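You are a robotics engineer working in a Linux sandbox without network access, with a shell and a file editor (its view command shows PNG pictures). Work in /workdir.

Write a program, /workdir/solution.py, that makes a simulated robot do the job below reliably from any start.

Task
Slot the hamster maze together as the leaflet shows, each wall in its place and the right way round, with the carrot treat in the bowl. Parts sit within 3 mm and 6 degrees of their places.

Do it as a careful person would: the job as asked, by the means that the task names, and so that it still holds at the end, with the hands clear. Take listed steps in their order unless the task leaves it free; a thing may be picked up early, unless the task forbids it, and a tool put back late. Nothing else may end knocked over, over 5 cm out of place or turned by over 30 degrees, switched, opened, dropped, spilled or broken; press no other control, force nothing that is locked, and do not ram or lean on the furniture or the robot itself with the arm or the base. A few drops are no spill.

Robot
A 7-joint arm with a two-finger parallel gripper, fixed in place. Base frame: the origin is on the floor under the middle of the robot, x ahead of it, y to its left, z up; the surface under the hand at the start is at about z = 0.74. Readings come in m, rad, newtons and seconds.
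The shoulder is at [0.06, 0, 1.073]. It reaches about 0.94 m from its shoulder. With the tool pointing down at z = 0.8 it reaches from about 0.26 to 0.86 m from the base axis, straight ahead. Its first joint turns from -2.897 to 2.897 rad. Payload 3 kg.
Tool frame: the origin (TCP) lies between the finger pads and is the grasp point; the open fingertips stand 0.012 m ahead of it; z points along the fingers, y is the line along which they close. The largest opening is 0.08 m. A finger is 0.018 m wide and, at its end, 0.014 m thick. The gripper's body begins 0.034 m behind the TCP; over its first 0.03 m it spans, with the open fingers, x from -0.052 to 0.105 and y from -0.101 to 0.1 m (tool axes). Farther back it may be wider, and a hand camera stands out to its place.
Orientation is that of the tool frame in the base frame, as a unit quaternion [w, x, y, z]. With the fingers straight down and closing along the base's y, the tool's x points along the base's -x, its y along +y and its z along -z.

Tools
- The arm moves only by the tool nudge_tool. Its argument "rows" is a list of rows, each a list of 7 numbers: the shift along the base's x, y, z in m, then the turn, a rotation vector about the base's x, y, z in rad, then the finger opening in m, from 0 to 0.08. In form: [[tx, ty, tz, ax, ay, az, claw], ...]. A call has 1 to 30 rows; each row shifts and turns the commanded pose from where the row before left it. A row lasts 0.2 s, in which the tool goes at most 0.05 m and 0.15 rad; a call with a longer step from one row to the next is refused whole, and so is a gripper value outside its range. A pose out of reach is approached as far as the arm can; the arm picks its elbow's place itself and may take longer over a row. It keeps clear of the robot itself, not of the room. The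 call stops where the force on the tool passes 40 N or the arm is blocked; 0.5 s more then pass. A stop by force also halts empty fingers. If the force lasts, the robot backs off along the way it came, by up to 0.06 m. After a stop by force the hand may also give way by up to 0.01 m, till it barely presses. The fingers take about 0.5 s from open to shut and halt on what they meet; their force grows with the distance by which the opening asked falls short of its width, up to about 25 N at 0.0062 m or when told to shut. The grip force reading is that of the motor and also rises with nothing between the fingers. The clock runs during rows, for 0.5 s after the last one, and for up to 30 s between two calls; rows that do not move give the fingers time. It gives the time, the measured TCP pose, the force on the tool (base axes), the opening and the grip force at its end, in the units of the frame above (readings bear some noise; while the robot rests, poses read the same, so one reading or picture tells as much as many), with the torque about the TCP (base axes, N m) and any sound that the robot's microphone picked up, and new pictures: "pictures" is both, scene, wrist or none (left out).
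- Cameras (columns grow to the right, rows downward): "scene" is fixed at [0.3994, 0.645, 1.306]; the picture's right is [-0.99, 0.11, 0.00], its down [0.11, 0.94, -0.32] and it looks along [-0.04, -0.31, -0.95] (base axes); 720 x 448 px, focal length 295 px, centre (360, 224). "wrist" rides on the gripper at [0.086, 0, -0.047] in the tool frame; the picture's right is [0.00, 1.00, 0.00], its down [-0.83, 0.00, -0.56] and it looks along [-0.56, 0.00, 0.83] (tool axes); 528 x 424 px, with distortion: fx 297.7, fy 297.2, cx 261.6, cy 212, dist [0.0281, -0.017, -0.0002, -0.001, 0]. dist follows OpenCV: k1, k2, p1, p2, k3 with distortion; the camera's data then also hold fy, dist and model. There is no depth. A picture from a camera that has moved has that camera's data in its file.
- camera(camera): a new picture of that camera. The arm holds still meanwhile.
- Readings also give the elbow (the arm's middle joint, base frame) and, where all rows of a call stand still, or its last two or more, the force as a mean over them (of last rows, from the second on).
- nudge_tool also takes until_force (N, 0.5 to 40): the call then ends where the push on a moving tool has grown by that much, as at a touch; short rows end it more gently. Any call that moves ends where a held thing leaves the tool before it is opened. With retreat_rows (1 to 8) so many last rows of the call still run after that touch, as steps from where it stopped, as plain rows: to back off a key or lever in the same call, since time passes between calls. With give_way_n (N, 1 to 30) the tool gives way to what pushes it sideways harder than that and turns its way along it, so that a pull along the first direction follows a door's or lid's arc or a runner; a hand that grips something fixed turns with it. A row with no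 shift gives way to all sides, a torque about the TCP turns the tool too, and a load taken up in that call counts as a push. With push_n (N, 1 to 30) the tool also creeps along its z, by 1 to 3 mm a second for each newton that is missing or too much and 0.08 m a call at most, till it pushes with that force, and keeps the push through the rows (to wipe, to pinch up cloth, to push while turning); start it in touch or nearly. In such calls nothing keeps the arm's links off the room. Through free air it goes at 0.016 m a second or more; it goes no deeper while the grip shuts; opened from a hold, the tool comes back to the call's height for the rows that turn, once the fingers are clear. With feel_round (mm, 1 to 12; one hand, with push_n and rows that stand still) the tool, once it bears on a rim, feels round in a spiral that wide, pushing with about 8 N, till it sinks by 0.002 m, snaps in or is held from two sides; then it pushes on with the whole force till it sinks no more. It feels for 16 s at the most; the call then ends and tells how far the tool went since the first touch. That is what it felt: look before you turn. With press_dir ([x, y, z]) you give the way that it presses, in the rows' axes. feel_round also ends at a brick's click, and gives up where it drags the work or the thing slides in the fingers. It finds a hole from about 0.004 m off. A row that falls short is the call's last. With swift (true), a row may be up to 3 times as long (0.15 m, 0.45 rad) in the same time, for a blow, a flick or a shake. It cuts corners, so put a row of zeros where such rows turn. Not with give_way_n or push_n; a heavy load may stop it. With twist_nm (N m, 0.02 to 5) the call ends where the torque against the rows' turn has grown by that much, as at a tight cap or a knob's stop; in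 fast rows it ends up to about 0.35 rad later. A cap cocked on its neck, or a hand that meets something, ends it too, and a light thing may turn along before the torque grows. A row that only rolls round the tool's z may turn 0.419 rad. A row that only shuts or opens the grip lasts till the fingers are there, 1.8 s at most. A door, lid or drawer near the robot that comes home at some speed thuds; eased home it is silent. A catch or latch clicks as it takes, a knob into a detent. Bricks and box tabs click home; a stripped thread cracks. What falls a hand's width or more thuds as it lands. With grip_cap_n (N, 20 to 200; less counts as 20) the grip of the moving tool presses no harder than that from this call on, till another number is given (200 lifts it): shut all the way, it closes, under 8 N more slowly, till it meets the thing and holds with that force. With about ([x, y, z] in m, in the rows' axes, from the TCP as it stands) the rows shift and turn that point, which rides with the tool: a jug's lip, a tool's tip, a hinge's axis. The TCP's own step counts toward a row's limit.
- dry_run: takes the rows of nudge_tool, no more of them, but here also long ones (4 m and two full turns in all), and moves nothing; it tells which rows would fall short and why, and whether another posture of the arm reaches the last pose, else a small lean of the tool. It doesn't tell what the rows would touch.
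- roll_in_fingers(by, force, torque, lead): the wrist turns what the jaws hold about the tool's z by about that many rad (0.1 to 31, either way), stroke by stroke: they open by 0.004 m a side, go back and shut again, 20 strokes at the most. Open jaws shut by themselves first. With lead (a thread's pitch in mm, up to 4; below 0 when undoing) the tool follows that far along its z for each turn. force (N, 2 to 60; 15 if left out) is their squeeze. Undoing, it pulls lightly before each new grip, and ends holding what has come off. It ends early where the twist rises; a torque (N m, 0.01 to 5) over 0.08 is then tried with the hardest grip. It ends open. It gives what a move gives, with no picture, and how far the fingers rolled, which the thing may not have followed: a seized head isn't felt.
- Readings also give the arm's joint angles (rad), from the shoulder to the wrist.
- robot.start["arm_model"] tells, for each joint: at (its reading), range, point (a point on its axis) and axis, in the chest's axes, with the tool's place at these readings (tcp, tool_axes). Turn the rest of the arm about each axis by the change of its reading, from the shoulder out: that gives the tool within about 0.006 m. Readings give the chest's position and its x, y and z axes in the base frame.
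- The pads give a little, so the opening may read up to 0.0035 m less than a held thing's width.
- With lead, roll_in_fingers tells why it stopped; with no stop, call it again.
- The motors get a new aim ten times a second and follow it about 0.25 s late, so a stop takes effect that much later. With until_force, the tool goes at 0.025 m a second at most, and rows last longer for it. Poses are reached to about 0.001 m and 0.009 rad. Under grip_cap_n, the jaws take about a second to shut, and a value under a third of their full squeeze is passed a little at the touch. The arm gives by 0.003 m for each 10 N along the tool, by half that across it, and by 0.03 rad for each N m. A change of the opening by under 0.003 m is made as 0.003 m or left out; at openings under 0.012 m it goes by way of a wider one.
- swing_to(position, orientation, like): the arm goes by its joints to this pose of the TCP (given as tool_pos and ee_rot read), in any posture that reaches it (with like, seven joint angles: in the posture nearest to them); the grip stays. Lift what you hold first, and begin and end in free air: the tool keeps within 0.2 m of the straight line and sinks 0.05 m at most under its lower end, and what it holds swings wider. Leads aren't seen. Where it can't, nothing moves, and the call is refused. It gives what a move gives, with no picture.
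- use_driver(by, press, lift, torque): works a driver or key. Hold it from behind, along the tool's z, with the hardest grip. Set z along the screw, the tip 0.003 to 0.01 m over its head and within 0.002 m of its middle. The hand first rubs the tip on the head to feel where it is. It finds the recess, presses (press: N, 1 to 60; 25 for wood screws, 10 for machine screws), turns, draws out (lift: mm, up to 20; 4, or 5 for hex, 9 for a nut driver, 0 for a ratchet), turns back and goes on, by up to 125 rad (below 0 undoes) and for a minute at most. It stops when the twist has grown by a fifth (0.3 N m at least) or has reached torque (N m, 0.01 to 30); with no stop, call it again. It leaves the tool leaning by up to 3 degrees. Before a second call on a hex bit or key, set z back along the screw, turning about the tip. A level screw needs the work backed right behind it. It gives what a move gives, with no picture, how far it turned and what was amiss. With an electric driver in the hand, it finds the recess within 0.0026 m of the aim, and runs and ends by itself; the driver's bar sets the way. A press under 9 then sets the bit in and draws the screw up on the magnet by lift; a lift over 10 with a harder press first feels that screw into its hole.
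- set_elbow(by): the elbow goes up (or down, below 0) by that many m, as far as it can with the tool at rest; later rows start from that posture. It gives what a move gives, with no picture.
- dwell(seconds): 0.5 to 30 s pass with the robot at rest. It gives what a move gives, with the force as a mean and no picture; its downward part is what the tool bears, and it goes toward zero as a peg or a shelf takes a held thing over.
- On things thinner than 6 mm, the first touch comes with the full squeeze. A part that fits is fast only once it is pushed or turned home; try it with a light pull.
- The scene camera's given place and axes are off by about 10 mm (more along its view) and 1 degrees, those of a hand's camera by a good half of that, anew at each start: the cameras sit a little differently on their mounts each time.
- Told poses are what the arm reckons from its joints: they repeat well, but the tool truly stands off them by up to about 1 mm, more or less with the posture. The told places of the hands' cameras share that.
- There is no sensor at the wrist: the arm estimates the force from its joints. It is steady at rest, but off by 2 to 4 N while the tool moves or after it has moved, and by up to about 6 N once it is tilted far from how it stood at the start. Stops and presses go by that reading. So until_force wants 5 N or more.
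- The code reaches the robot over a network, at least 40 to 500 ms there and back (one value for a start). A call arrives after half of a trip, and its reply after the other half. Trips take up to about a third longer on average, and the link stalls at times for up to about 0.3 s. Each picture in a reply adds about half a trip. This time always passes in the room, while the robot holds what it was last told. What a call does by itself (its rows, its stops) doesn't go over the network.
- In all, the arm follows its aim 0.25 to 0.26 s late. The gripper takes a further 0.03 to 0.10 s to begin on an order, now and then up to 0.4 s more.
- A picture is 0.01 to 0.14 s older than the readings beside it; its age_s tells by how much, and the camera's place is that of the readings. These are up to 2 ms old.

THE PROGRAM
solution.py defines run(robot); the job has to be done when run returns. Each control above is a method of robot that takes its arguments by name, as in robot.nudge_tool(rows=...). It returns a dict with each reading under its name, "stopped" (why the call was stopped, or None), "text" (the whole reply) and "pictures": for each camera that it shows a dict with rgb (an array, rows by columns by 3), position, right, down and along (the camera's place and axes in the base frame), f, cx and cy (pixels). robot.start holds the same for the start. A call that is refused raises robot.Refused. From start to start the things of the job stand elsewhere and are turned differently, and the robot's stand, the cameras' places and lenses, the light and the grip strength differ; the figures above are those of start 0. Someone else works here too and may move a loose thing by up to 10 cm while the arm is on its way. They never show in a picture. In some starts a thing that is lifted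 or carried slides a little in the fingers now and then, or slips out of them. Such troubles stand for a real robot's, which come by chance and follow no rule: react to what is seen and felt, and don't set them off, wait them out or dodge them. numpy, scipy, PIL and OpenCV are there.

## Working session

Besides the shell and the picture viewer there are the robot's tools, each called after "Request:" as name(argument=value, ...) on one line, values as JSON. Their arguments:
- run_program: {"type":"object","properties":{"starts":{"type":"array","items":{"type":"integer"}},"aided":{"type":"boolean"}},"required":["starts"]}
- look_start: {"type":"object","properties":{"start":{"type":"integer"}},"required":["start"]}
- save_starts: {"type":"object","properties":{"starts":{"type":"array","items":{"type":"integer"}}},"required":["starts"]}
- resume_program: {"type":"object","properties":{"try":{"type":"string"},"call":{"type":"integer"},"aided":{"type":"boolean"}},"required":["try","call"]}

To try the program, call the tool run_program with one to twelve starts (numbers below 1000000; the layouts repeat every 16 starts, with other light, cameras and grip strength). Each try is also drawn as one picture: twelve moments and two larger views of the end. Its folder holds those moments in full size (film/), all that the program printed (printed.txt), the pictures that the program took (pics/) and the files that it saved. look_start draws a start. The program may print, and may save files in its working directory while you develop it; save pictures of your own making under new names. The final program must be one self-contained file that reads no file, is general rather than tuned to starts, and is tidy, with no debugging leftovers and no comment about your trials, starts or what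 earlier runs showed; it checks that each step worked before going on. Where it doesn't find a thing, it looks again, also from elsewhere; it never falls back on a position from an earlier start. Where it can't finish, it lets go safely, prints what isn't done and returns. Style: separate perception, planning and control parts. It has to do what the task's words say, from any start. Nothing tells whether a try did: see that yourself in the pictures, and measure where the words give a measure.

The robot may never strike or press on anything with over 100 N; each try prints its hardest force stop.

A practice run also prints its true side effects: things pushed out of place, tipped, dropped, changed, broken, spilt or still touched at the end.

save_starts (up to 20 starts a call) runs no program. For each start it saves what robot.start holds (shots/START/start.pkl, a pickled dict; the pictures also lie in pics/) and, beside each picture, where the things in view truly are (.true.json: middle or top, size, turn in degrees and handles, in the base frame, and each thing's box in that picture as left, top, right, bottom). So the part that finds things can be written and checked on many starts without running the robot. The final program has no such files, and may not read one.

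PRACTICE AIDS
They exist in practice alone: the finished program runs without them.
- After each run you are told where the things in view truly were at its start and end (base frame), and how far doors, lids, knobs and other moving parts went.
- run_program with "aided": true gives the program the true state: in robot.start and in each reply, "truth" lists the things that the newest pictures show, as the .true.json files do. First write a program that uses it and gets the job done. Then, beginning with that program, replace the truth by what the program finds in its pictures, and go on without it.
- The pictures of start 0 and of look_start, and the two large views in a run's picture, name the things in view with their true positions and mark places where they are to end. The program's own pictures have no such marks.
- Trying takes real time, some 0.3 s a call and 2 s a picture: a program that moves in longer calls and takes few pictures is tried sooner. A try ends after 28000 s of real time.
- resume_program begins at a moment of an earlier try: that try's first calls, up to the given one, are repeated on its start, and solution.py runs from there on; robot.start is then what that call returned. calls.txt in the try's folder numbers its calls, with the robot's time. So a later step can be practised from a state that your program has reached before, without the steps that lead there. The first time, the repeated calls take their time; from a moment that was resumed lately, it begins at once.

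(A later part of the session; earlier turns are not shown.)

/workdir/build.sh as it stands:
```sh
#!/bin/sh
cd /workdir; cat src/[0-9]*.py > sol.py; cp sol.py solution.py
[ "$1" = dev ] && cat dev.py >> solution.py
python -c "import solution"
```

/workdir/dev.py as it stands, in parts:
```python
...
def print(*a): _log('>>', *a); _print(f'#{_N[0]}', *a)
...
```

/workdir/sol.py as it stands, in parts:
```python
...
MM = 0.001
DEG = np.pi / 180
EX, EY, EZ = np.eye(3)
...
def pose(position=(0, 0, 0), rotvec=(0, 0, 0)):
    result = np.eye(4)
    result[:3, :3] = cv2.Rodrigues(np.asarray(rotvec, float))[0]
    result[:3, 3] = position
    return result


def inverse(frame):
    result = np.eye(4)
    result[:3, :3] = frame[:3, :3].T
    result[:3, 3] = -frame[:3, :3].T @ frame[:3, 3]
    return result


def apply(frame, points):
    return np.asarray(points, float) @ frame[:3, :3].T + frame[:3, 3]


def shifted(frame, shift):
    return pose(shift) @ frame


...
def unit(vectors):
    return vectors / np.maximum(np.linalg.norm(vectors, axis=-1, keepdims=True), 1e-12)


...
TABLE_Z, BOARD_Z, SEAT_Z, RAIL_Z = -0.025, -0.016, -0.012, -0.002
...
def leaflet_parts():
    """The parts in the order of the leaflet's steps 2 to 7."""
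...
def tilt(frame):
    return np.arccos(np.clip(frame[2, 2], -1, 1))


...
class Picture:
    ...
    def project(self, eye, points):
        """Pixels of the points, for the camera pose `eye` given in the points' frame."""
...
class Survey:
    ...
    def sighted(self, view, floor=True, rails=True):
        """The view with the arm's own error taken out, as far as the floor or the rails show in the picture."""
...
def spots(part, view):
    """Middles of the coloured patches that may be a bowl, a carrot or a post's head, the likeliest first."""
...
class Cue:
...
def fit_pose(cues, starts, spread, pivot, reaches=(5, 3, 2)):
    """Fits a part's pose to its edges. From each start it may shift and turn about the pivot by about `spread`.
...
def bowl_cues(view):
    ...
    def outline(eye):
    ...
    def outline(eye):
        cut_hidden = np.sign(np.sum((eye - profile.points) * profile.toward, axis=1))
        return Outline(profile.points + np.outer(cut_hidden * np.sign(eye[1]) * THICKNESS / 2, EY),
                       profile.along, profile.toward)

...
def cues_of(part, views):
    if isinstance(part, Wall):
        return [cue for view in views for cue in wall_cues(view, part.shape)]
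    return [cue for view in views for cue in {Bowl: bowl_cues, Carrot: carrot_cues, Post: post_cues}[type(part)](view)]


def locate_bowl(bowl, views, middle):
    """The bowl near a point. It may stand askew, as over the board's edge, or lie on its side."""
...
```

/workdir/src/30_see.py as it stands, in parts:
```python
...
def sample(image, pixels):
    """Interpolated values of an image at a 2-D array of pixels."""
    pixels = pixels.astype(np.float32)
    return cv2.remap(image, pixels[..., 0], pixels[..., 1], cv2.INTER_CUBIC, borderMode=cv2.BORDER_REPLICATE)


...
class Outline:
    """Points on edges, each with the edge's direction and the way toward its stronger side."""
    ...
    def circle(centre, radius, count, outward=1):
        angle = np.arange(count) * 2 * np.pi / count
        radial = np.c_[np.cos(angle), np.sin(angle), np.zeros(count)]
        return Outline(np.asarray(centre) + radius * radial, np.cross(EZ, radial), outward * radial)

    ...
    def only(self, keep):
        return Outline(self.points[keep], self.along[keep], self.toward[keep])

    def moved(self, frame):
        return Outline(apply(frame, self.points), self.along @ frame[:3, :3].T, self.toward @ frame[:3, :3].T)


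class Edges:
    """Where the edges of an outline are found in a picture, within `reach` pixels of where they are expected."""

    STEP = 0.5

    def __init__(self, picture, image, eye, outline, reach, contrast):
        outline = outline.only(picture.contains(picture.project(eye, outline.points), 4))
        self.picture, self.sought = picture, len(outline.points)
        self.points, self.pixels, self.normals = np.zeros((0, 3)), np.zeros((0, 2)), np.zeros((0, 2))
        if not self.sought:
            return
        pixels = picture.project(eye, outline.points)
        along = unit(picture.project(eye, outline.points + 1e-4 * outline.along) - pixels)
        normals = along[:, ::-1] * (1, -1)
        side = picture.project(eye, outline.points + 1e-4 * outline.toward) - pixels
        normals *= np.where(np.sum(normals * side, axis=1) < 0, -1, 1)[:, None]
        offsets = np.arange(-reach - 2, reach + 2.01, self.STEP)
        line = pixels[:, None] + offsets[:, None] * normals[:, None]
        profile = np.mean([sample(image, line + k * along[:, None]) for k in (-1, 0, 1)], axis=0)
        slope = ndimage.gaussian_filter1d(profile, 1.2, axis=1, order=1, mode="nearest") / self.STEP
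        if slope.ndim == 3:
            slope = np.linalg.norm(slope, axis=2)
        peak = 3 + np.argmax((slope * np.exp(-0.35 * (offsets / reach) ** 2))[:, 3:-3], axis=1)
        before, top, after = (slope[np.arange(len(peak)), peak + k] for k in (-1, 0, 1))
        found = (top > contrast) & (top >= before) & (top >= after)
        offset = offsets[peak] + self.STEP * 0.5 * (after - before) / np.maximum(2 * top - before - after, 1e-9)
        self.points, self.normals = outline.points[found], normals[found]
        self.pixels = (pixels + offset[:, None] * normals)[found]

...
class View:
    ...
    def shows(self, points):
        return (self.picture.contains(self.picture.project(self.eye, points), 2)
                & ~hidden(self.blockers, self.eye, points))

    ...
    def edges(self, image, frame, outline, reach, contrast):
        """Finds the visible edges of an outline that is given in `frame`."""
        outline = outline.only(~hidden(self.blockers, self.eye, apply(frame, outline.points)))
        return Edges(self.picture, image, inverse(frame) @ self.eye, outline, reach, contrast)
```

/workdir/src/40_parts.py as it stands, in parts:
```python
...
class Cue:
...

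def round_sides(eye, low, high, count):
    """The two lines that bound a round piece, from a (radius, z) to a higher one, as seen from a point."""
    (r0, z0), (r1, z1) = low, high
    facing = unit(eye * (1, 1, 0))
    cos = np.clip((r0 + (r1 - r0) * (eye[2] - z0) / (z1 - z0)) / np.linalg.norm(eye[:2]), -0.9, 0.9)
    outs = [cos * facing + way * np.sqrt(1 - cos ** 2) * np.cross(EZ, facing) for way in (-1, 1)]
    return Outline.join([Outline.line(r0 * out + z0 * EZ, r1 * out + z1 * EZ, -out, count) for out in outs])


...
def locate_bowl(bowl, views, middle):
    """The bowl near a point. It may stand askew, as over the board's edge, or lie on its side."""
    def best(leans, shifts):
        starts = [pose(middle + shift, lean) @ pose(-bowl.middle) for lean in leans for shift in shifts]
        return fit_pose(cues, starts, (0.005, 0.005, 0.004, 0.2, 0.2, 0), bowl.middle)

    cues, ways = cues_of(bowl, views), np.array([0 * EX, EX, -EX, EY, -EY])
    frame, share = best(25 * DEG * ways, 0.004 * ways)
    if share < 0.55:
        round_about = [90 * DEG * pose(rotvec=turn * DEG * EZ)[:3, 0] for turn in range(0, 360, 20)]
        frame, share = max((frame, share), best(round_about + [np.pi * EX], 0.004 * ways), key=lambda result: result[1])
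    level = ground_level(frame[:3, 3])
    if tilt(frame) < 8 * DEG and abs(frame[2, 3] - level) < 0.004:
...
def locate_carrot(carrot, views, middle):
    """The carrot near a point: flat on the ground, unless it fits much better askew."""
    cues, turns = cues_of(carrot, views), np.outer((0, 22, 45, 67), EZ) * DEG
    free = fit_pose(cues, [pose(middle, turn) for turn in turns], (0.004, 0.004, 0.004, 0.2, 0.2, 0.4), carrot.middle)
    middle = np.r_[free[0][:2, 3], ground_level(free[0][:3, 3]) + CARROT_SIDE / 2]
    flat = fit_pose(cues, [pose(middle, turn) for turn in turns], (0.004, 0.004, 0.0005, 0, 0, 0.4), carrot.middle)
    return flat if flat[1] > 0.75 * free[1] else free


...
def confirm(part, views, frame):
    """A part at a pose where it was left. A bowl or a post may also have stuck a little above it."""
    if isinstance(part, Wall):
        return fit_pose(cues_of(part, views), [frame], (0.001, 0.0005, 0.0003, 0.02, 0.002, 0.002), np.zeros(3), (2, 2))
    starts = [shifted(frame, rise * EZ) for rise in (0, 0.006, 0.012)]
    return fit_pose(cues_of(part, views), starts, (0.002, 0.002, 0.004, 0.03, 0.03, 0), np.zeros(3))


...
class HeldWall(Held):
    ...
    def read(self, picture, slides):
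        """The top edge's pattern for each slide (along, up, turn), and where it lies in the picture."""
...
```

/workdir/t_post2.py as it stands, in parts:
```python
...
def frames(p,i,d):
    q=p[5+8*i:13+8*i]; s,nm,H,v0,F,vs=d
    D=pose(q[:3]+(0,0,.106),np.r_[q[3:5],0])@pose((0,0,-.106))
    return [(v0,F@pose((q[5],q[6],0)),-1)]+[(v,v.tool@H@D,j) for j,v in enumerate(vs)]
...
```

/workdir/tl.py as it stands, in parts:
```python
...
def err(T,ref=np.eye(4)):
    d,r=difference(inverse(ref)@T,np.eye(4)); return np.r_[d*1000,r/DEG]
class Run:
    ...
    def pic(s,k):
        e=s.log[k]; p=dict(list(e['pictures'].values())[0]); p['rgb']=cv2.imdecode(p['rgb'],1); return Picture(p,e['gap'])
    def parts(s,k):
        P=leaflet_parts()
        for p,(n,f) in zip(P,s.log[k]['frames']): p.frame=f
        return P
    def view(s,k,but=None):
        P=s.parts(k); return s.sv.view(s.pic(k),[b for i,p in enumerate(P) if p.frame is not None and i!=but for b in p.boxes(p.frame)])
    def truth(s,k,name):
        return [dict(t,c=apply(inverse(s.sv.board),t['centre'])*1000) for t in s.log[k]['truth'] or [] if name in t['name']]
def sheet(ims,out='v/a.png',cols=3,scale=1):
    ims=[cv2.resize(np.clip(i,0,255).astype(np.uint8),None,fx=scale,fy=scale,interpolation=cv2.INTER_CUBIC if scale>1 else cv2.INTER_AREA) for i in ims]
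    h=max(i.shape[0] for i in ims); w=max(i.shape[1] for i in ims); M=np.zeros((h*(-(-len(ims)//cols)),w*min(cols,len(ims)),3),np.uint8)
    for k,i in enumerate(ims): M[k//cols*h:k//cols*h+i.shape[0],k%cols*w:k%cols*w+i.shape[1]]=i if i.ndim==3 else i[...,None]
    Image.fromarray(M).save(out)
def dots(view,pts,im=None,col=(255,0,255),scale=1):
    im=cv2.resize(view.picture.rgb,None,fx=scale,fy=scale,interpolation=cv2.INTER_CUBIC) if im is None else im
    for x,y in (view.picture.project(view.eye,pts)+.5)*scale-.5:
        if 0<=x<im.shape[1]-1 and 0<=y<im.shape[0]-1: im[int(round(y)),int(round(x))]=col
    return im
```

```bash
cd /workdir && awk '/== green post/{n=1} n==1' runs/012_start3/log.txt | cut -c1-170 | head -50; grep -h confirm runs/012_*/log.txt | cut -c1-170
```

```text
== green post (call 334)
 take c[-360.  -109.    44.5] yaw 0.0 roll 0.0 pitch -0.0 hold [  0.   0. 102.] lean -0 TRUE c[-360.5 -109.5   44.3] yaw 0 tilt 0 z[-16. 105.]
   #335 nudge t579 at[-361.  -109.2  128.4] off[-1.  -0.2  0.4] [-0.2 -0.2 -0.1] F[0.6 0.8 0.5] gap 31.7 q3 0.61 
   #337 nudge t580 at[-362.2 -109.6  115.3] off[-1.3 -0.4 -0.1] [-0.2 -0.2 -0.1] F[ 1.1  1.  -0.3] gap 31.7 q3 0.59 
   #338 nudge t582 at[-361.7 -109.4   85.7] off[-0.7 -0.2  0.3] [-0.2 -0.2 -0.1] F[0.5 2.2 0.5] gap 31.7 q3 0.55 
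   #339 nudge t583 at[-361.6 -109.5   85.8] off[-0.6 -0.3  0.4] [-0.2 -0.2 -0.1] F[0.7 2.1 0.9] gap 15.9 q3 0.55 
   #341 nudge t585 at[-361.6 -109.5  100.5] off[-0.6 -0.3  0.1] [-0.2 -0.2 -0.1] F[0.3 1.4 3.5] gap 15.9 q3 0.57 
   #342 nudge t589 at[-126.9 -109.7  132.8] off[-0.9 -0.7  0.3] [-0.2 -0.   0.1] F[0.8 1.3 0.9] gap 15.9 q3 0.47 
  pic122 measure 0.78 True slid [ 0.3 -0.7 -0.2] [0.5 0.4 0. ]
  sight c[-126.4 -109.6   90.9] yaw 135.0 roll -0.6 pitch 0.5 TRUE c[-125.7 -110.6   91.3] yaw -14 tilt 1 z[ 31. 152.]
   #344 nudge t592 at[-125.6 -108.5  106.3] off[-0.6 -0.2  0.2] [-0.2  0.1 -0. ] F[ 0.1  1.4 -0.5] gap 15.9 q3 0.46 
  pic123 measure 0.67 True slid [-0.2 -0.7 -0.3] [0.5 0.1 0. ]
  sight c[-125.8 -108.8   64.6] yaw 135.0 roll 0.3 pitch -0.3 TRUE c[-125.  -109.9   65.3] yaw -14 tilt 0 z[  4. 125.]
   #346 nudge t596 at[-125.7 -108.6  106.4] off[-0.2 -0.1  0.4] [-0.2 -0.1 -0.5] F[ 0.2  0.9 -0.2] gap 15.9 q3 0.45 
  pic124 measure 0.71 True slid [-0.5 -0.6 -0.2] [ 0.4 -0.1  0. ]
  sight c[-125.6 -108.8   64.6] yaw 134.5 roll -0.1 pitch -0.2 TRUE c[-125.  -109.9   65.3] yaw -15 tilt 0 z[  4. 125.]
   #348 nudge t599 at[-126.4 -109.2  106.3] off[-0.5 -0.6  0.4] [ 0.  -0.1 -0.4] F[-0.1  1.1  0.2] gap 15.9 q3 0.45 
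   #349 nudge t602 at[-126.6 -108.8   89.9] off[-0.6 -0.2  3.6] [ 0.  -0.1 -0.4] F[0.9 1.1 1.6] gap 15.9 q3 0.43 TOUCH
   #350 nudge t603 at[-126.6 -108.8   89.9] off[0. 0. 0.] [0. 0. 0.] F[1.1 0.8 1. ] gap 24.8 q3 0.43 
   #351 nudge t605 at[-126.4 -108.8  130.1] off[0.1 0.  0.2] [ 0. -0. -0.] F[ 0.2  0.5 -1.7] gap 24.8 q3 0.47 
   #352 nudge t608 at[-157.1 -127.3  146.2] off[0.5 0.2 0.4] [-0.2 -0.1  0.1] F[ 2.7  3.  -0.9] gap 24.8 q3 0.40 
   #354 nudge t611 at[-107.5  -77.2  146.4] off[0.  0.2 0.7] [-0.   0.1  0.3] F[-0.4  0.8 -0.4] gap 24.8 q3 0.48 
 confirm pic126 green post 0.31 c[-127.  -108.7   59.3] yaw 135.0 roll 0.2 pitch 0.4 TRUE c[-129.3 -108.5   49.3] yaw -13 tilt 3 z[-12. 109.]
 take c[-127.  -108.7   59.3] yaw 135.0 roll 0.2 pitch 0.4 hold [  0.   0. 102.] lean -0 TRUE c[-129.3 -108.5   49.3] yaw -13 tilt 3 z[-12. 109.]
   #356 nudge t614 at[-127.1 -108.3  142.9] off[-0.   0.2  0. ] [-0.2 -0.1  0.1] F[0.5 2.1 0.3] gap 31.7 q3 0.47 
>> green post: the green post is no longer where it was
   #358 nudge t615 at[-127.1 -108.3  142.9] off[-0.   0.2  0. ] [-0.2 -0.1  0.1] F[0.6 2.  0.4] gap 43.7 q3 0.47 
   #359 nudge t617 at[-126.7 -108.6  160. ] off[ 0.4 -0.2 -0. ] [-0.2 -0.1  0.1] F[ 0.5  1.3 -0.8] gap 43.7 q3 0.47 
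   #360 nudge t620 at[-219.7 -199.   203.1] off[ 0.3  0.2 -0.1] [-0.3 -0.1  0.2] F[1.3 1.  0.4] gap 43.7 q3 0.59 
   #362 nudge t623 at[   0.4 -199.6  203.3] off[ 0.4 -0.4  0.1] [-0.3 -0.1  0.2] F[0.1 2.5 1.3] gap 43.7 q3 0.29 
   #364 nudge t627 at[-248.8   -4.6  101. ] off[ 0.1 -0.1  0.4] [-0.4 -0.1 -0.1] F[0.6 2.6 0.2] gap 43.7 q3 0.40 
   #366 nudge t630 at[-198.2   25.   100.7] off[0.3 0.4 0.2] [-0.1  0.1  0.1] F[-0.6  1.5  0.7] gap 43.7 q3 0.63 
 locate pic131 0.28 c[-229.9   51.6  -10.7] yaw -79.7 roll 1.7 pitch 88.5
   #368 nudge t638 at[-219.8    1.   203.4] off[0.2 0.2 0.2] [ 0.1 -0.   0. ] F[ 0.3  1.6 -0.3] gap 43.7 q3 0.53 
   #370 nudge t642 at[ -0.1   0.8 203. ] off[-0.1  0.  -0.2] [ 0.1 -0.   0. ] F[0.8 1.1 0.6] gap 43.7 q3 0.43 
   #372 nudge t646 at[-419.8 -199.4  203.5] off[ 0.2 -0.2  0.3] [ 0.1 -0.   0. ] F[0.9 1.1 0.9] gap 43.7 q3 0.80 
   #373 set_e t647 at[-419.8 -199.4  203.5] off[ 0.2 -0.2  0.3] [ 0.1 -0.   0. ] F[1.  1.3 0.9] gap 43.7 q3 0.80  out of reach, approached as far as the arm can: row 1
   #375 nudge t652 at[ 171.3 -199.4  202.9] off[ 1.3 -0.2 -0.3] [-0.3  0.1  0.1] F[ 0.4  1.1 -0.9] gap 43.7 q3 0.09 
   #377 nudge t658 at[-418.7   -0.4  203.6] off[ 1.3 -1.2  0.4] [-0.3  0.1  0.1] F[ 1.1  0.4 -2.5] gap 43.7 q3 0.50 
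   #379 nudge t663 at[172.   -0.1 203.1] off[ 2.  -0.9 -0.1] [-0.3  0.1  0.1] F[ 1.2  1.1 -1.1] gap 43.7 q3 0.28 
   #381 nudge t667 at[ 381.2 -200.   202.7] off[ 1.2 -0.8 -0.5] [-0.3  0.1  0.1] F[-0.9  1.3  1.4] gap 43.7 q3 0.18 
   #383 nudge t670 at[352.6 -35.4 203.1] off[ 1.3 -1.5 -0.1] [-0.3  0.1  0.1] F[1.1 3.2 0.7] gap 43.7 q3 0.19 
>> green post: the green post was not found
   #385 nudge t672 at[352.6 -35.4 203.2] off[ 1.3 -1.5 -0. ] [-0.3  0.1  0.1] F[1.  3.  0.6] gap 55.9 q3 0.19 
   #386 nudge t673 at[352.6 -35.4 203.2] off[ 1.3 -1.5 -0. ] [-0.3  0.1  0.1] F[1.  3.1 0.6] gap 55.9 q3 0.19 
   #387 nudge t676 at[  2.  -31.  224.8] off[ 2.  -0.6  0.4] [-0.1  0.3  0. ] F[-0.1  1.1 -0.1] gap 55.9 q3 0.32 
>> Not done: the green post is not in its place.
 confirm pic17 bowl 0.72 c[ 89.7 -49.1   1.7] yaw 60.0 roll -0.1 pitch -0.3 TRUE c[ 91.  -48.7   2. ] yaw -64 tilt 0 z[-12.  15.]
 confirm pic35 blue long wall 0.66 c[ 0.8 41.9 29. ] yaw 0.1 roll -1.0 pitch 0.0 TRUE c[ 1.3 42.6 30. ] yaw -0 tilt 1 z[-12.  70.]
 confirm pic42 brown long wall 0.62 c[  0.5 100.   28.9] yaw 0.1 roll 1.4 pitch 0.0 TRUE c[  1.4 100.6  30. ] yaw -0 tilt 2 z[-12.  70.]
 confirm pic49 green long wall 0.58 c[  0.4 -79.   28.6] yaw -0.1 roll 0.1 pitch -0.1 TRUE c[  1.2 -79.   29.9] yaw -0 tilt 0 z[-12.  70.]
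 confirm pic56 yellow long wall 0.57 c[  0.1 -18.1  28.7] yaw -0.0 roll -0.5 pitch 0.0 TRUE c[  0.5 -17.5  29.9] yaw -0 tilt 2 z[-12.  70.]
 confirm pic65 white cross wall 0.63 c[-0.4 11.4 35.3] yaw 90.0 roll -0.4 pitch 0.0 TRUE c[ 1.3 11.5 36. ] yaw -0 tilt 0 z[ 0. 70.]
 confirm pic72 red cross wall 0.61 c[-59.7  11.6  34.8] yaw 90.1 roll 0.6 pitch 0.0 TRUE c[-58.8  12.3  35.9] yaw -0 tilt 0 z[ 0. 70.]
 confirm pic79 brown cross wall 0.60 c[-119.6   11.    34.7] yaw 90.1 roll 0.8 pitch -0.0 TRUE c[-118.9   11.6   35.9] yaw -0 tilt 0 z[ 0. 70.]
 confirm pic86 brown cross wall 0.62 c[119.5  12.   35.2] yaw 90.0 roll -0.7 pitch 0.0 TRUE c[120.8  12.1  36.1] yaw -0 tilt 0 z[ 0. 70.]
 confirm pic93 pink cross wall 0.57 c[59.  12.4 35.1] yaw 90.0 roll -1.0 pitch 0.0 TRUE c[60.  12.1 36. ] yaw -0 tilt 0 z[ 0. 70.]
 confirm pic100 red post 0.54 c[  89.9 -108.8   48.9] yaw 120.0 roll 0.2 pitch 0.1 TRUE c[  90.9 -108.1   49. ] yaw -29 tilt 0 z[-12. 109.]
 confirm pic107 green post 0.53 c[-125.4 -109.2   48.6] yaw 135.0 roll 0.3 pitch -0.2 TRUE c[-124.7 -108.6   49.8] yaw -45 tilt 0 z[-12. 109.]
 confirm pic17 bowl 0.72 c[ 89.9 -48.7   1.7] yaw 135.0 roll 0.2 pitch -0.6 TRUE c[ 89.9 -48.9   0.2] yaw -24 tilt 0 z[-12.  15.]
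 confirm pic36 blue long wall 0.69 c[-0.3 41.  29. ] yaw 0.1 roll 0.1 pitch 0.0 TRUE c[ 0.1 41.3 28.3] yaw -0 tilt 0 z[-12.  70.]
 confirm pic48 brown long wall 0.74 c[ -0.2 101.   29. ] yaw 0.1 roll 0.0 pitch 0.0 TRUE c[  0.2 101.3  28.3] yaw -0 tilt 0 z[-12.  70.]
 confirm pic98 green long wall 0.63 c[ -0.3 -79.4  28.6] yaw -0.1 roll 0.5 pitch -0.1 TRUE c[ -0.1 -79.7  28.2] yaw -0 tilt 1 z[-12.  70.]
 confirm pic110 yellow long wall 0.70 c[ -0.4 -18.9  29. ] yaw -0.0 roll 0.0 pitch -0.0 TRUE c[ -0.  -18.7  28.2] yaw -0 tilt 0 z[-12.  70.]
 confirm pic119 white cross wall 0.63 c[-0.5 11.3 35.2] yaw 90.2 roll 0.0 pitch -0.0 TRUE c[ 0.  11.3 34.3] yaw -0 tilt 0 z[ 0. 70.]
 confirm pic126 red cross wall 0.64 c[-60.2  10.4  34.9] yaw 90.1 roll 0.2 pitch -0.0 TRUE c[-60.   10.3  34.3] yaw -0 tilt 0 z[ 0. 70.]
 confirm pic133 brown cross wall 0.64 c[-119.7   10.9   34.7] yaw 90.0 roll 1.0 pitch -0.0 TRUE c[-120.    11.4   34.2] yaw -0 tilt 0 z[ 0. 70.]
 confirm pic140 brown cross wall 0.71 c[120.2  11.3  35. ] yaw 90.0 roll -0.5 pitch 0.0 TRUE c[120.   11.1  34.3] yaw -0 tilt 0 z[ 0. 70.]
 confirm pic147 pink cross wall 0.71 c[59.8 11.5 35. ] yaw 90.1 roll -0.8 pitch 0.0 TRUE c[60.  11.2 34.3] yaw -0 tilt 0 z[ 0. 70.]
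 confirm pic154 red post 0.65 c[  90.  -109.    48.6] yaw 120.0 roll -0.1 pitch -0.0 TRUE c[  89.8 -108.9   47.2] yaw -29 tilt 0 z[-12. 109.]
 confirm pic161 green post 0.65 c[-126.2 -109.1   48.6] yaw 135.0 roll -0.1 pitch -0.1 TRUE c[-126.2 -108.6   47.2] yaw -45 tilt 0 z[-12. 109.]
 confirm pic17 bowl 0.61 c[ 90.4 -49.6   1.7] yaw 135.0 roll -0.6 pitch 0.3 TRUE c[ 89.9 -50.2   1.2] yaw 72 tilt 0 z[-12.  15.]
 confirm pic35 blue long wall 0.58 c[ 0.8 41.1 28.9] yaw 0.1 roll 0.7 pitch 0.0 TRUE c[-0.1 40.9 29.2] yaw 0 tilt 0 z[-12.  70.]
 confirm pic47 brown long wall 0.60 c[  0.3 101.5  28.8] yaw 0.0 roll -0.2 pitch 0.0 TRUE c[ -0.9 101.   29.2] yaw 0 tilt 0 z[-12.  70.]
 confirm pic59 green long wall 0.47 c[  0.4 -78.8  28.6] yaw -0.1 roll -0.3 pitch -0.0 TRUE c[ -0.6 -78.6  29.2] yaw 0 tilt 0 z[-12.  70.]
 confirm pic66 yellow long wall 0.59 c[  0.2 -19.1  29. ] yaw -0.0 roll 0.2 pitch -0.0 TRUE c[ -0.7 -19.2  29.2] yaw 0 tilt 0 z[-12.  70.]
 confirm pic84 white cross wall 0.52 c[-0.2 12.5 35.5] yaw 90.1 roll -0.4 pitch -0.0 TRUE c[-0.  11.2 35.2] yaw 0 tilt 0 z[ 0. 70.]
 confirm pic91 red cross wall 0.33 c[-60.1  12.3  34.8] yaw 90.0 roll -0.3 pitch 0.0 TRUE c[-61.5  11.8  35.2] yaw 0 tilt 0 z[ 0. 70.]
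 confirm pic98 brown cross wall 0.51 c[-119.8   12.3   34.8] yaw 90.0 roll 0.3 pitch 0.0 TRUE c[-120.9   11.7   35.2] yaw 0 tilt 0 z[ 0. 70.]
 confirm pic105 brown cross wall 0.57 c[119.5  12.1  35.1] yaw 90.0 roll -0.9 pitch -0.0 TRUE c[119.5  12.1  35.2] yaw 0 tilt 0 z[ 0. 70.]
 confirm pic112 pink cross wall 0.59 c[60.  11.9 35.2] yaw 90.1 roll -1.1 pitch -0.0 TRUE c[60.1 10.6 35.2] yaw 0 tilt 0 z[ 0. 70.]
 confirm pic119 red post 0.47 c[  89.5 -108.9   48.8] yaw 105.0 roll -0.3 pitch 0.3 TRUE c[  89.2 -108.9   49.2] yaw -43 tilt 0 z[-12. 109.]
 confirm pic126 green post 0.31 c[-127.  -108.7   59.3] yaw 135.0 roll 0.2 pitch 0.4 TRUE c[-129.3 -108.5   49.3] yaw -13 tilt 3 z[-12. 109.]
 confirm pic17 bowl 0.78 c[ 90.4 -48.6   1.8] yaw 135.0 roll 0.2 pitch -0.6 TRUE c[ 90.9 -48.2   0.2] yaw -34 tilt 0 z[-12.  15.]
 confirm pic40 blue long wall 0.72 c[ 0.4 42.2 29. ] yaw -0.0 roll -1.6 pitch -0.0 TRUE c[ 1.1 43.  28.2] yaw -0 tilt 2 z[-12.  70.]
 confirm pic47 brown long wall 0.69 c[  0.6 101.   29. ] yaw 0.0 roll 0.3 pitch 0.0 TRUE c[  0.4 101.7  28.2] yaw -0 tilt 0 z[-12.  70.]
 confirm pic59 green long wall 0.70 c[  0.4 -79.   28.6] yaw -0.1 roll -0.1 pitch -0.0 TRUE c[  1.1 -78.6  28. ] yaw -0 tilt 0 z[-12.  70.]
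 confirm pic65 yellow long wall 0.62 c[  0.1 -19.8  28.7] yaw -0.1 roll 1.2 pitch -0.0 TRUE c[  0.4 -19.9  28.1] yaw -0 tilt 2 z[-12.  70.]
 confirm pic74 white cross wall 0.60 c[-0.4 11.8 35.2] yaw 90.0 roll -0.1 pitch -0.0 TRUE c[ 0.4 12.6 34.1] yaw -0 tilt 0 z[ 0. 70.]
 confirm pic89 red cross wall 0.63 c[-59.8  11.8  34.9] yaw 89.8 roll 0.3 pitch 0.1 TRUE c[-59.8  11.9  34.1] yaw -0 tilt 0 z[ 0. 70.]
 confirm pic104 brown cross wall 0.61 c[-120.    10.3   34.8] yaw 90.0 roll 0.6 pitch 0.0 TRUE c[-120.6   10.5   34. ] yaw -0 tilt 0 z[ 0. 70.]
 confirm pic111 brown cross wall 0.70 c[120.5  11.6  35.2] yaw 90.0 roll -0.2 pitch -0.0 TRUE c[121.3  11.9  34.2] yaw -0 tilt 0 z[ 0. 70.]
 confirm pic118 pink cross wall 0.64 c[60.3 11.8 35.1] yaw 89.9 roll -0.1 pitch 0.0 TRUE c[61.2 11.2 34.2] yaw -0 tilt 0 z[ 0. 70.]
 confirm pic128 red post 0.65 c[  90.2 -109.    48.6] yaw 105.0 roll -0.0 pitch 0.1 TRUE c[  90.8 -109.    47.1] yaw -42 tilt 0 z[-12. 109.]
 confirm pic135 green post 0.68 c[-125.9 -109.1   48.9] yaw 120.0 roll -0.1 pitch -0.2 TRUE c[-125.5 -109.    46.9] yaw -29 tilt 0 z[-12. 109.]
 confirm pic17 bowl 0.67 c[ 90.7 -49.5   1.7] yaw 135.0 roll -0.1 pitch 0.1 TRUE c[ 89.9 -49.3   0. ] yaw 122 tilt 0 z[-12.  15.]
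 confirm pic40 blue long wall 0.67 c[-0.  40.5 29. ] yaw 0.1 roll 0.8 pitch 0.0 TRUE c[-0.6 41.2 28.1] yaw 0 tilt 1 z[-12.  70.]
 confirm pic47 brown long wall 0.73 c[ -0.  100.9  29.1] yaw 0.1 roll 0.3 pitch -0.0 TRUE c[ -0.6 100.5  28.2] yaw 0 tilt 0 z[-12.  70.]
 confirm pic54 green long wall 0.60 c[ -0.3 -79.1  28.7] yaw -0.1 roll -0.1 pitch -0.1 TRUE c[ -0.6 -79.1  28.1] yaw 0 tilt 0 z[-12.  70.]
 confirm pic61 yellow long wall 0.58 c[  0.1 -18.4  28.6] yaw -0.1 roll -1.0 pitch -0.0 TRUE c[ -0.6 -18.2  28.1] yaw 0 tilt 2 z[-12.  70.]
 confirm pic70 white cross wall 0.62 c[-0.4 12.2 35.3] yaw 90.1 roll -0.2 pitch -0.0 TRUE c[-0.6 11.5 34.1] yaw 0 tilt 0 z[ 0. 70.]
 confirm pic77 red cross wall 0.54 c[-59.6  11.3  34.9] yaw 90.2 roll 0.2 pitch -0.0 TRUE c[-60.   11.4  34.2] yaw 0 tilt 0 z[ 0. 70.]
 confirm pic84 brown cross wall 0.63 c[-119.8   11.3   34.9] yaw 90.0 roll 0.3 pitch -0.0 TRUE c[-120.8   11.4   34.2] yaw 0 tilt 0 z[ 0. 70.]
 confirm pic17 bowl 0.72 c[ 90.5 -49.2   1.7] yaw 135.0 roll 0.2 pitch -0.2 TRUE c[ 90.9 -49.3   0.6] yaw 206 tilt 0 z[-12.  15.]
 confirm pic35 blue long wall 0.76 c[ 0.4 41.1 29. ] yaw 0.1 roll 0.2 pitch 0.0 TRUE c[ 0.4 41.2 28.8] yaw 0 tilt 0 z[-12.  70.]
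 confirm pic47 brown long wall 0.71 c[ -0.3 101.1  29. ] yaw 0.0 roll 0.1 pitch -0.0 TRUE c[ -0.4 101.3  28.9] yaw 0 tilt 0 z[-12.  70.]
 confirm pic54 green long wall 0.63 c[  0.2 -78.6  28.7] yaw -0.1 roll -0.4 pitch -0.0 TRUE c[  1.1 -78.3  28.7] yaw 0 tilt 1 z[-12.  70.]
 confirm pic76 yellow long wall 0.57 c[ -0.2 -18.2  28.7] yaw -0.1 roll -1.3 pitch -0.0 TRUE c[  0.4 -18.2  28.7] yaw 0 tilt 2 z[-12.  70.]
 confirm pic85 white cross wall 0.62 c[-0.7 11.7 35.3] yaw 90.0 roll 0.0 pitch -0.0 TRUE c[ 0.4 11.4 34.8] yaw 0 tilt 0 z[ 0. 70.]
 confirm pic91 red cross wall 0.54 c[-59.9  11.   34.9] yaw 90.0 roll 0.4 pitch 0.0 TRUE c[-59.7  10.7  34.8] yaw 0 tilt 0 z[ 0. 70.]
 confirm pic98 brown cross wall 0.63 c[-119.8   11.5   34.8] yaw 90.0 roll 0.6 pitch -0.0 TRUE c[-119.8   11.4   34.8] yaw 0 tilt 0 z[ 0. 70.]
 confirm pic105 brown cross wall 0.66 c[119.7  10.3  35. ] yaw 89.9 roll -0.4 pitch 0.0 TRUE c[120.6  10.1  34.7] yaw 0 tilt 0 z[ 0. 70.]
 confirm pic112 pink cross wall 0.60 c[59.4 10.5 35.1] yaw 90.0 roll -1.1 pitch 0.0 TRUE c[59.8 10.1 34.7] yaw 0 tilt 0 z[ 0. 70.]
 confirm pic122 red post 0.62 c[  90.  -109.1   48.6] yaw 105.0 roll -0.2 pitch -0.1 TRUE c[  90.2 -109.5   47.6] yaw -41 tilt 0 z[-12. 109.]
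 confirm pic132 green post 0.59 c[-126.2 -109.1   48.5] yaw 135.0 roll -0.1 pitch 0.0 TRUE c[-126.2 -109.5   47.7] yaw -12 tilt 0 z[-12. 109.]
 confirm pic20 bowl 0.71 c[ 90.  -49.7   1.8] yaw 60.0 roll -0.3 pitch -0.4 TRUE c[ 89.2 -49.5   0.1] yaw 75 tilt 0 z[-12.  15.]
 confirm pic38 blue long wall 0.75 c[-0.3 40.9 28.9] yaw 0.0 roll 0.4 pitch 0.0 TRUE c[-1.3 41.  28.5] yaw 0 tilt 0 z[-12.  70.]
 confirm pic99 brown long wall 0.75 c[ -0.1 101.3  29.1] yaw -0.0 roll -0.3 pitch 0.0 TRUE c[ -0.6 101.1  28.6] yaw 0 tilt 0 z[-12.  70.]
 confirm pic106 green long wall 0.46 c[ -0.3 -77.7  28.9] yaw -0.0 roll -1.8 pitch -0.0 TRUE c[ -1.2 -77.8  28.3] yaw 0 tilt 2 z[-12.  70.]
 confirm pic118 yellow long wall 0.64 c[ -0.4 -20.3  29. ] yaw -0.0 roll 2.2 pitch -0.0 TRUE c[ -0.5 -20.5  28.4] yaw 0 tilt 2 z[-12.  70.]
 confirm pic127 white cross wall 0.64 c[-0.8 11.7 35.2] yaw 89.9 roll -0.2 pitch 0.0 TRUE c[-1.2 11.3 34.4] yaw 0 tilt 0 z[ 0. 70.]
 confirm pic134 red cross wall 0.76 c[-59.7  11.9  34.9] yaw 90.1 roll 0.4 pitch -0.0 TRUE c[-59.9  11.9  34.5] yaw 0 tilt 0 z[ 0. 70.]
 confirm pic141 brown cross wall 0.63 c[-119.4   11.5   34.7] yaw 90.0 roll 0.8 pitch 0.0 TRUE c[-120.    11.2   34.6] yaw 0 tilt 0 z[ 0. 70.]
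 confirm pic160 brown cross wall 0.69 c[120.5  10.9  35.1] yaw 90.0 roll -0.1 pitch 0.0 TRUE c[120.4  11.3  34.2] yaw 0 tilt 0 z[ 0. 70.]
 confirm pic167 pink cross wall 0.56 c[60.3 11.9 35.1] yaw 90.2 roll -0.4 pitch -0.0 TRUE c[59.6 11.3 34.3] yaw 0 tilt 0 z[ 0. 70.]
 confirm pic177 red post 0.67 c[  89.8 -108.9   48.4] yaw 105.0 roll -0.1 pitch 0.2 TRUE c[  89.4 -108.9   47. ] yaw -42 tilt 0 z[-12. 109.]
 confirm pic187 green post 0.55 c[-126.  -109.2   48.7] yaw 135.0 roll -0.1 pitch -0.0 TRUE c[-126.3 -109.7   47.4] yaw -13 tilt 0 z[-12. 109.]
```

```bash
cd /workdir && cat > t_b.py <<'E'
from tl import *
R=Run('012_start0'); B=R.sv.board; t=R.truth(10,'bowl')[0]; print(t)
V=[R.sv.sighted(R.view(k,0)) for k in (8,9,10)]
P=leaflet_parts(); sp=spots(P[0],V[0]); print(np.array(sp)*1000)
F=pose((*t['c'][:2]/1000,BOARD_Z))
ims=[]
for v in V:
    c=v.picture.project(v.eye,t['c']/1000).astype(int); im=None
    for cue in bowl_cues(v): im=dots(v,apply(F,cue.outline(apply(inverse(F),v.eye[:3,3])).points),im,scale=3)
    x,y=c*3; ims.append(im[max(y-180,0):y+180,max(x-180,0):x+180])
sheet(ims)
f,s=fit_pose(cues_of(P[0],V),[F],(0.005,0.005,0.004,0.2,0.2,0),P[0].middle); print(err(f,F),s)
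f,s=locate_bowl(P[0],V,sp[0]); print(err(f,F),s)
E
python t_b.py
```

```text
{'name': 'treat bowl', 'centre': [0.281, 0.344, 0.762], 'size': [0.034, 0.034, 0.027], 'yaw': 171.0, 'tilt': 0, 'foot_top_z': [0.749, 0.776], 'c': array([-171.33, -171.87,   -4.07])}
[[-166.67 -163.04   -2.5 ]]
[-0.65  0.45  0.14  1.07 -0.07 -0.  ] 0.7451159409202122
[  4.89   4.84  -1.1    7.45 -10.87   0.  ] 0.35988919701502275
```

View /workdir/v/a.png

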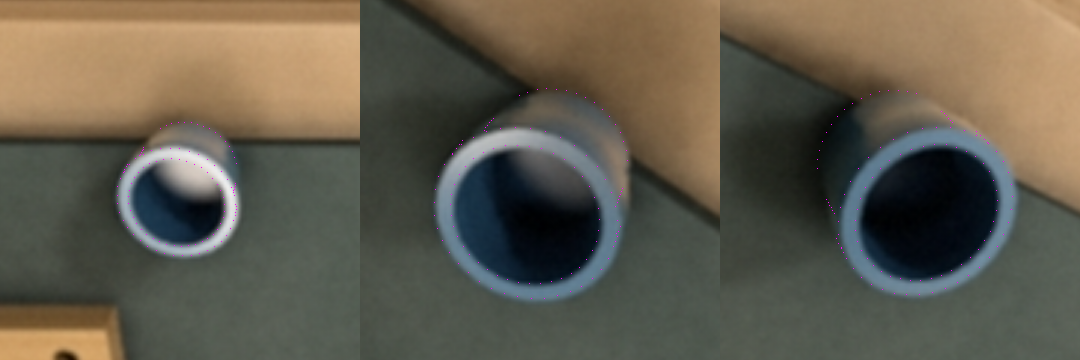

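```bash
cd /workdir && python - <<'E'
s=open('src/40_parts.py').read()
s=s.replace('''def round_sides(eye, low, high, count):''','''def likeliest(cues, frames, shifts, count):
    """Of all the frames, each moved by all the shifts, those whose outlines lie best on the pictures' edges."""
    scores = np.zeros((len(frames), len(shifts)))
    for cue in cues:
        picture, eye = cue.view.picture, cue.view.eye
        slopes = [cv2.Sobel(cv2.GaussianBlur(cue.image, (0, 0), 1.3), -1, *way) / 8 for way in ((1, 0), (0, 1))]
        for row, frame in zip(scores, frames):
            outline = cue.outline(apply(inverse(frame), eye[:3, 3])).moved(frame)
            outline = outline.only(cue.view.shows(outline.points))
            if len(outline.points):
                pixels = picture.project(eye, outline.points + shifts[:, None])
                slope = sum(np.atleast_3d(sample(image, pixels)) * normal[:, None]
                            for image, normal in zip(slopes, outline.normals(picture, eye).T))
                slope = slope[..., 0] if cue.image.ndim == 2 else np.linalg.norm(slope, axis=2)
                row += np.tanh(slope / (2 * cue.contrast)).sum(axis=1)
    found = []
    for _ in range(count):
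        k, j = np.unravel_index(np.argmax(scores), scores.shape)
        scores[k, np.linalg.norm(shifts - shifts[j], axis=1) < 0.005] = -np.inf
        found.append(shifted(frames[k], shifts[j]))
    return found


def grid(*axes):
    return np.stack(np.meshgrid(*axes, indexing="ij"), axis=-1).reshape(-1, len(axes))


AROUND = grid(np.arange(-14, 15, 2), np.arange(-14, 15, 2), (-4, 0, 4)) * MM


def round_sides(eye, low, high, count):''')
s=s.replace('''    def best(leans, shifts):
        starts = [pose(middle + shift, lean) @ pose(-bowl.middle) for lean in leans for shift in shifts]
        return fit_pose(cues, starts, (0.005, 0.005, 0.004, 0.2, 0.2, 0), bowl.middle)

    cues, ways = cues_of(bowl, views), np.array([0 * EX, EX, -EX, EY, -EY])
    frame, share = best(25 * DEG * ways, 0.004 * ways)
    if share < 0.55:
        round_about = [90 * DEG * pose(rotvec=turn * DEG * EZ)[:3, 0] for turn in range(0, 360, 20)]
        frame, share = max((frame, share), best(round_about + [np.pi * EX], 0.004 * ways), key=lambda result: result[1])
''','''    def best(leans):
        starts = likeliest(cues, [pose(middle, lean) @ pose(-bowl.middle) for lean in leans], AROUND, 8)
        return fit_pose(cues, starts, (0.005, 0.005, 0.004, 0.2, 0.2, 0), bowl.middle)

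    cues, ways = cues_of(bowl, views), Outline.circle(np.zeros(3), 1, 24).points
    frame, share = best([0 * EX, *25 * DEG * ways[::3]])
    if share < 0.55:
        frame, share = max((frame, share), best([np.pi * EX, *90 * DEG * ways]), key=lambda result: result[1])
''')
s=s.replace('''    free = fit_pose(cues, [pose(middle, turn) for turn in turns], (0.004, 0.004, 0.004, 0.2, 0.2, 0.4), carrot.middle)
''','''    starts = likeliest(cues, [pose(middle, turn) for turn in turns], AROUND, 4)
    free = fit_pose(cues, starts, (0.004, 0.004, 0.004, 0.2, 0.2, 0.4), carrot.middle)
''')
s=s.replace('''    starts = [shifted(frame, rise * EZ) for rise in (0, 0.006, 0.012)]
    return fit_pose(cues_of(part, views), starts, (0.002, 0.002, 0.004, 0.03, 0.03, 0), np.zeros(3))
''','''    cues = cues_of(part, views)
    leaning = [frame @ pose(rotvec=lean * DEG) for lean in grid(range(-4, 5), range(-4, 5), [0])]
    starts = [frame] + likeliest(cues, leaning, np.outer(range(0, 14, 2), MM * EZ), 4)
    return fit_pose(cues, starts, (0.002, 0.002, 0.004, 0.03, 0.03, 0), np.zeros(3))
''')
s=s.replace('"""A part at a pose where it was left. A bowl or a post may also have stuck a little above it."""','"""A part at a pose where it was left. A bowl or a post may also lean, or have stuck a little above it."""')
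open('src/40_parts.py','w').write(s)
s=open('src/30_see.py').read()
s=s.replace('''        return Outline(apply(frame, self.points), self.along @ frame[:3, :3].T, self.toward @ frame[:3, :3].T)
''','''        return Outline(apply(frame, self.points), self.along @ frame[:3, :3].T, self.toward @ frame[:3, :3].T)

    def normals(self, picture, eye):
        """The directions across the edges in a picture, toward their stronger side."""
        pixels = picture.project(eye, self.points)
        along, toward = (picture.project(eye, self.points + 1e-4 * way) - pixels for way in (self.along, self.toward))
        normals = unit(along)[:, ::-1] * (1, -1)
        return normals * np.where(np.sum(normals * toward, axis=1) < 0, -1, 1)[:, None]
''')
s=s.replace('''        pixels = picture.project(eye, outline.points)
        along = unit(picture.project(eye, outline.points + 1e-4 * outline.along) - pixels)
        normals = along[:, ::-1] * (1, -1)
        side = picture.project(eye, outline.points + 1e-4 * outline.toward) - pixels
        normals *= np.where(np.sum(normals * side, axis=1) < 0, -1, 1)[:, None]
''','''        pixels, normals = picture.project(eye, outline.points), outline.normals(picture, eye)
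        along = normals[:, ::-1] * (1, -1)
''')
open('src/30_see.py','w').write(s)
E
./build.sh && cat > t_b.py <<'E'
from tl import *
import re
for d in sorted(glob.glob('runs/012*')):
    R=Run(d[5:]); txt=open(d+'/log.txt').read()
    for m in re.finditer(r'== (\w+)[^\n]*\n(?:(?!==)[^\n]*\n)*? locate pic(\d+) (\S+)',txt):
        nm,k=m[1],int(m[2])
        if nm not in('bowl','carrot'): continue
        i=int(nm=='carrot'); p=leaflet_parts()[i]; V=[R.sv.sighted(R.view(j,i)) for j in (k-2,k-1,k)]
        t=R.truth(k,nm)[0]; sp=spots(p,V[0])[0]; t0=time.time()
        f,s=(locate_carrot if i else locate_bowl)(p,V,sp)
        print(d[5:],nm,'old',m[3],'new %.2f'%s,'spot',sp*1000-t['c'],'err',apply(f,p.middle)*1000-t['c'],'tilt %.0f/%d'%(tilt(f)/DEG,t['tilt']),'%.1fs'%(time.time()-t0))
    for m in re.finditer(r' confirm pic(\d+) (\w+ post|bowl) (\S+)',txt):
        k=int(m[1]); P=R.parts(k); i=[p.name for p in P].index(m[2]); p=P[i]; V=[R.sv.sighted(R.view(j,i)) for j in (k-1,k)]
        t=R.truth(k,m[2].replace(' ',' marker '))[0]; t0=time.time(); f,s=confirm(p,V,p.frame)
        print('   conf',p.name,'old',m[3],'new %.2f'%s,'err',apply(f,p.middle)*1000-t['c'],'tilt %.1f/%d'%(tilt(f)/DEG,t['tilt']),'%.1fs'%(time.time()-t0))
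E
python t_b.py
```

```text
012_start0 bowl old 0.36 new 0.69 spot [4.66 8.82 1.57] err [-0.63 -0.01  1.73] tilt 0/0 1.6s
012_start11 bowl old 0.81 new 0.80 spot [-2.43  8.87 -0.16] err [-0.46 -0.85  0.06] tilt 0/0 1.3s
012_start11 carrot old 0.63 new 0.63 spot [-0.9  -1.13 -0.44] err [-1.01 -1.14  0.09] tilt 0/0 0.5s
   conf bowl old 0.72 new 0.74 err [-1.36 -0.42 -0.31] tilt 0.4/0 0.5s
   conf red post old 0.54 new 0.54 err [-1.01 -0.63 -0.04] tilt 0.2/0 0.7s
   conf green post old 0.53 new 0.53 err [-0.68 -0.61 -1.15] tilt 0.3/0 0.7s
012_start13 bowl old 0.84 new 0.84 spot [-1.47  1.64  1.35] err [ 0.2  -0.61  1.49] tilt 0/0 1.5s
012_start13 carrot old 0.61 new 0.60 spot [-3.   -2.62  1.34] err [0.37 0.4  1.6 ] tilt 0/0 0.6s
   conf bowl old 0.72 new 0.71 err [-0.03  0.13  1.41] tilt 0.8/0 0.5s
   conf red post old 0.65 new 0.65 err [ 0.19 -0.11  1.44] tilt 0.1/0 0.7s
   conf green post old 0.65 new 0.68 err [ 0.01 -0.56  1.43] tilt 0.1/0 0.6s
012_start3 bowl old 0.61 new 0.63 spot [ 0.21  0.78 -4.78] err [-0.29  0.19  0.42] tilt 29/27 1.2s
012_start3 carrot old 0.53 new 0.54 spot [-0.05 -1.16  0.3 ] err [ 0.47 -0.2   0.71] tilt 0/0 0.6s
   conf bowl old 0.61 new 0.63 err [0.52 0.58 0.46] tilt 0.7/0 0.6s
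   conf red post old 0.47 new 0.47 err [ 0.23 -0.03 -0.45] tilt 0.4/0 0.7s
   conf green post old 0.31 new 0.46 err [ 0.25 -0.51 -0.53] tilt 3.4/3 0.7s
012_start4 bowl old 0.85 new 0.85 spot [0.76 1.23 1.66] err [ 0.2  -0.52  1.75] tilt 0/0 1.2s
012_start4 carrot old 0.72 new 0.72 spot [-0.75 -0.54  1.31] err [-0.68 -1.22  1.96] tilt 0/0 0.4s
   conf bowl old 0.78 new 0.78 err [-0.41 -0.41  1.63] tilt 0.5/0 0.5s
   conf red post old 0.65 new 0.65 err [-0.69  0.03  1.49] tilt 0.1/0 0.7s
   conf green post old 0.68 new 0.68 err [-0.34 -0.12  1.97] tilt 0.2/0 0.7s
012_start5 bowl old 0.71 new 0.71 spot [-0.61  1.41 -2.82] err [ 0.49 -0.14  1.38] tilt 20/21 1.4s
012_start5 carrot old 0.68 new 0.66 spot [ 0.83 -6.1   1.59] err [ 1.01 -0.41  1.7 ] tilt 0/0 0.5s
   conf bowl old 0.67 new 0.70 err [ 0.78 -0.16  1.7 ] tilt 0.1/0 0.6s
012_start6 bowl old 0.70 new 0.70 spot [-2.08  1.27 -3.11] err [-0.39 -0.89  0.87] tilt 18/19 1.4s
012_start6 carrot old 0.67 new 0.67 spot [ 0.02 -0.76  1.01] err [-0.16 -0.38  1.1 ] tilt 0/0 0.5s
   conf bowl old 0.72 new 0.72 err [-0.4   0.05  1.07] tilt 0.3/0 0.5s
   conf red post old 0.62 new 0.62 err [-0.22  0.39  1.05] tilt 0.2/0 0.7s
   conf green post old 0.59 new 0.60 err [-0.01  0.4   0.9 ] tilt 0.1/0 0.6s
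012_start7 bowl old 0.84 new 0.84 spot [-0.48  2.86  0.84] err [ 0.49 -0.03  1.1 ] tilt 0/0 1.2s
012_start7 carrot old 0.68 new 0.68 spot [ 0.84 -0.54  1.77] err [ 0.32 -0.07  1.75] tilt 0/0 0.4s
   conf bowl old 0.71 new 0.73 err [ 0.74 -0.24  1.64] tilt 0.5/0 0.5s
   conf red post old 0.67 new 0.67 err [0.41 0.07 1.32] tilt 0.2/0 0.7s
   conf green post old 0.55 new 0.55 err [0.34 0.49 1.25] tilt 0.1/0 0.7s
```

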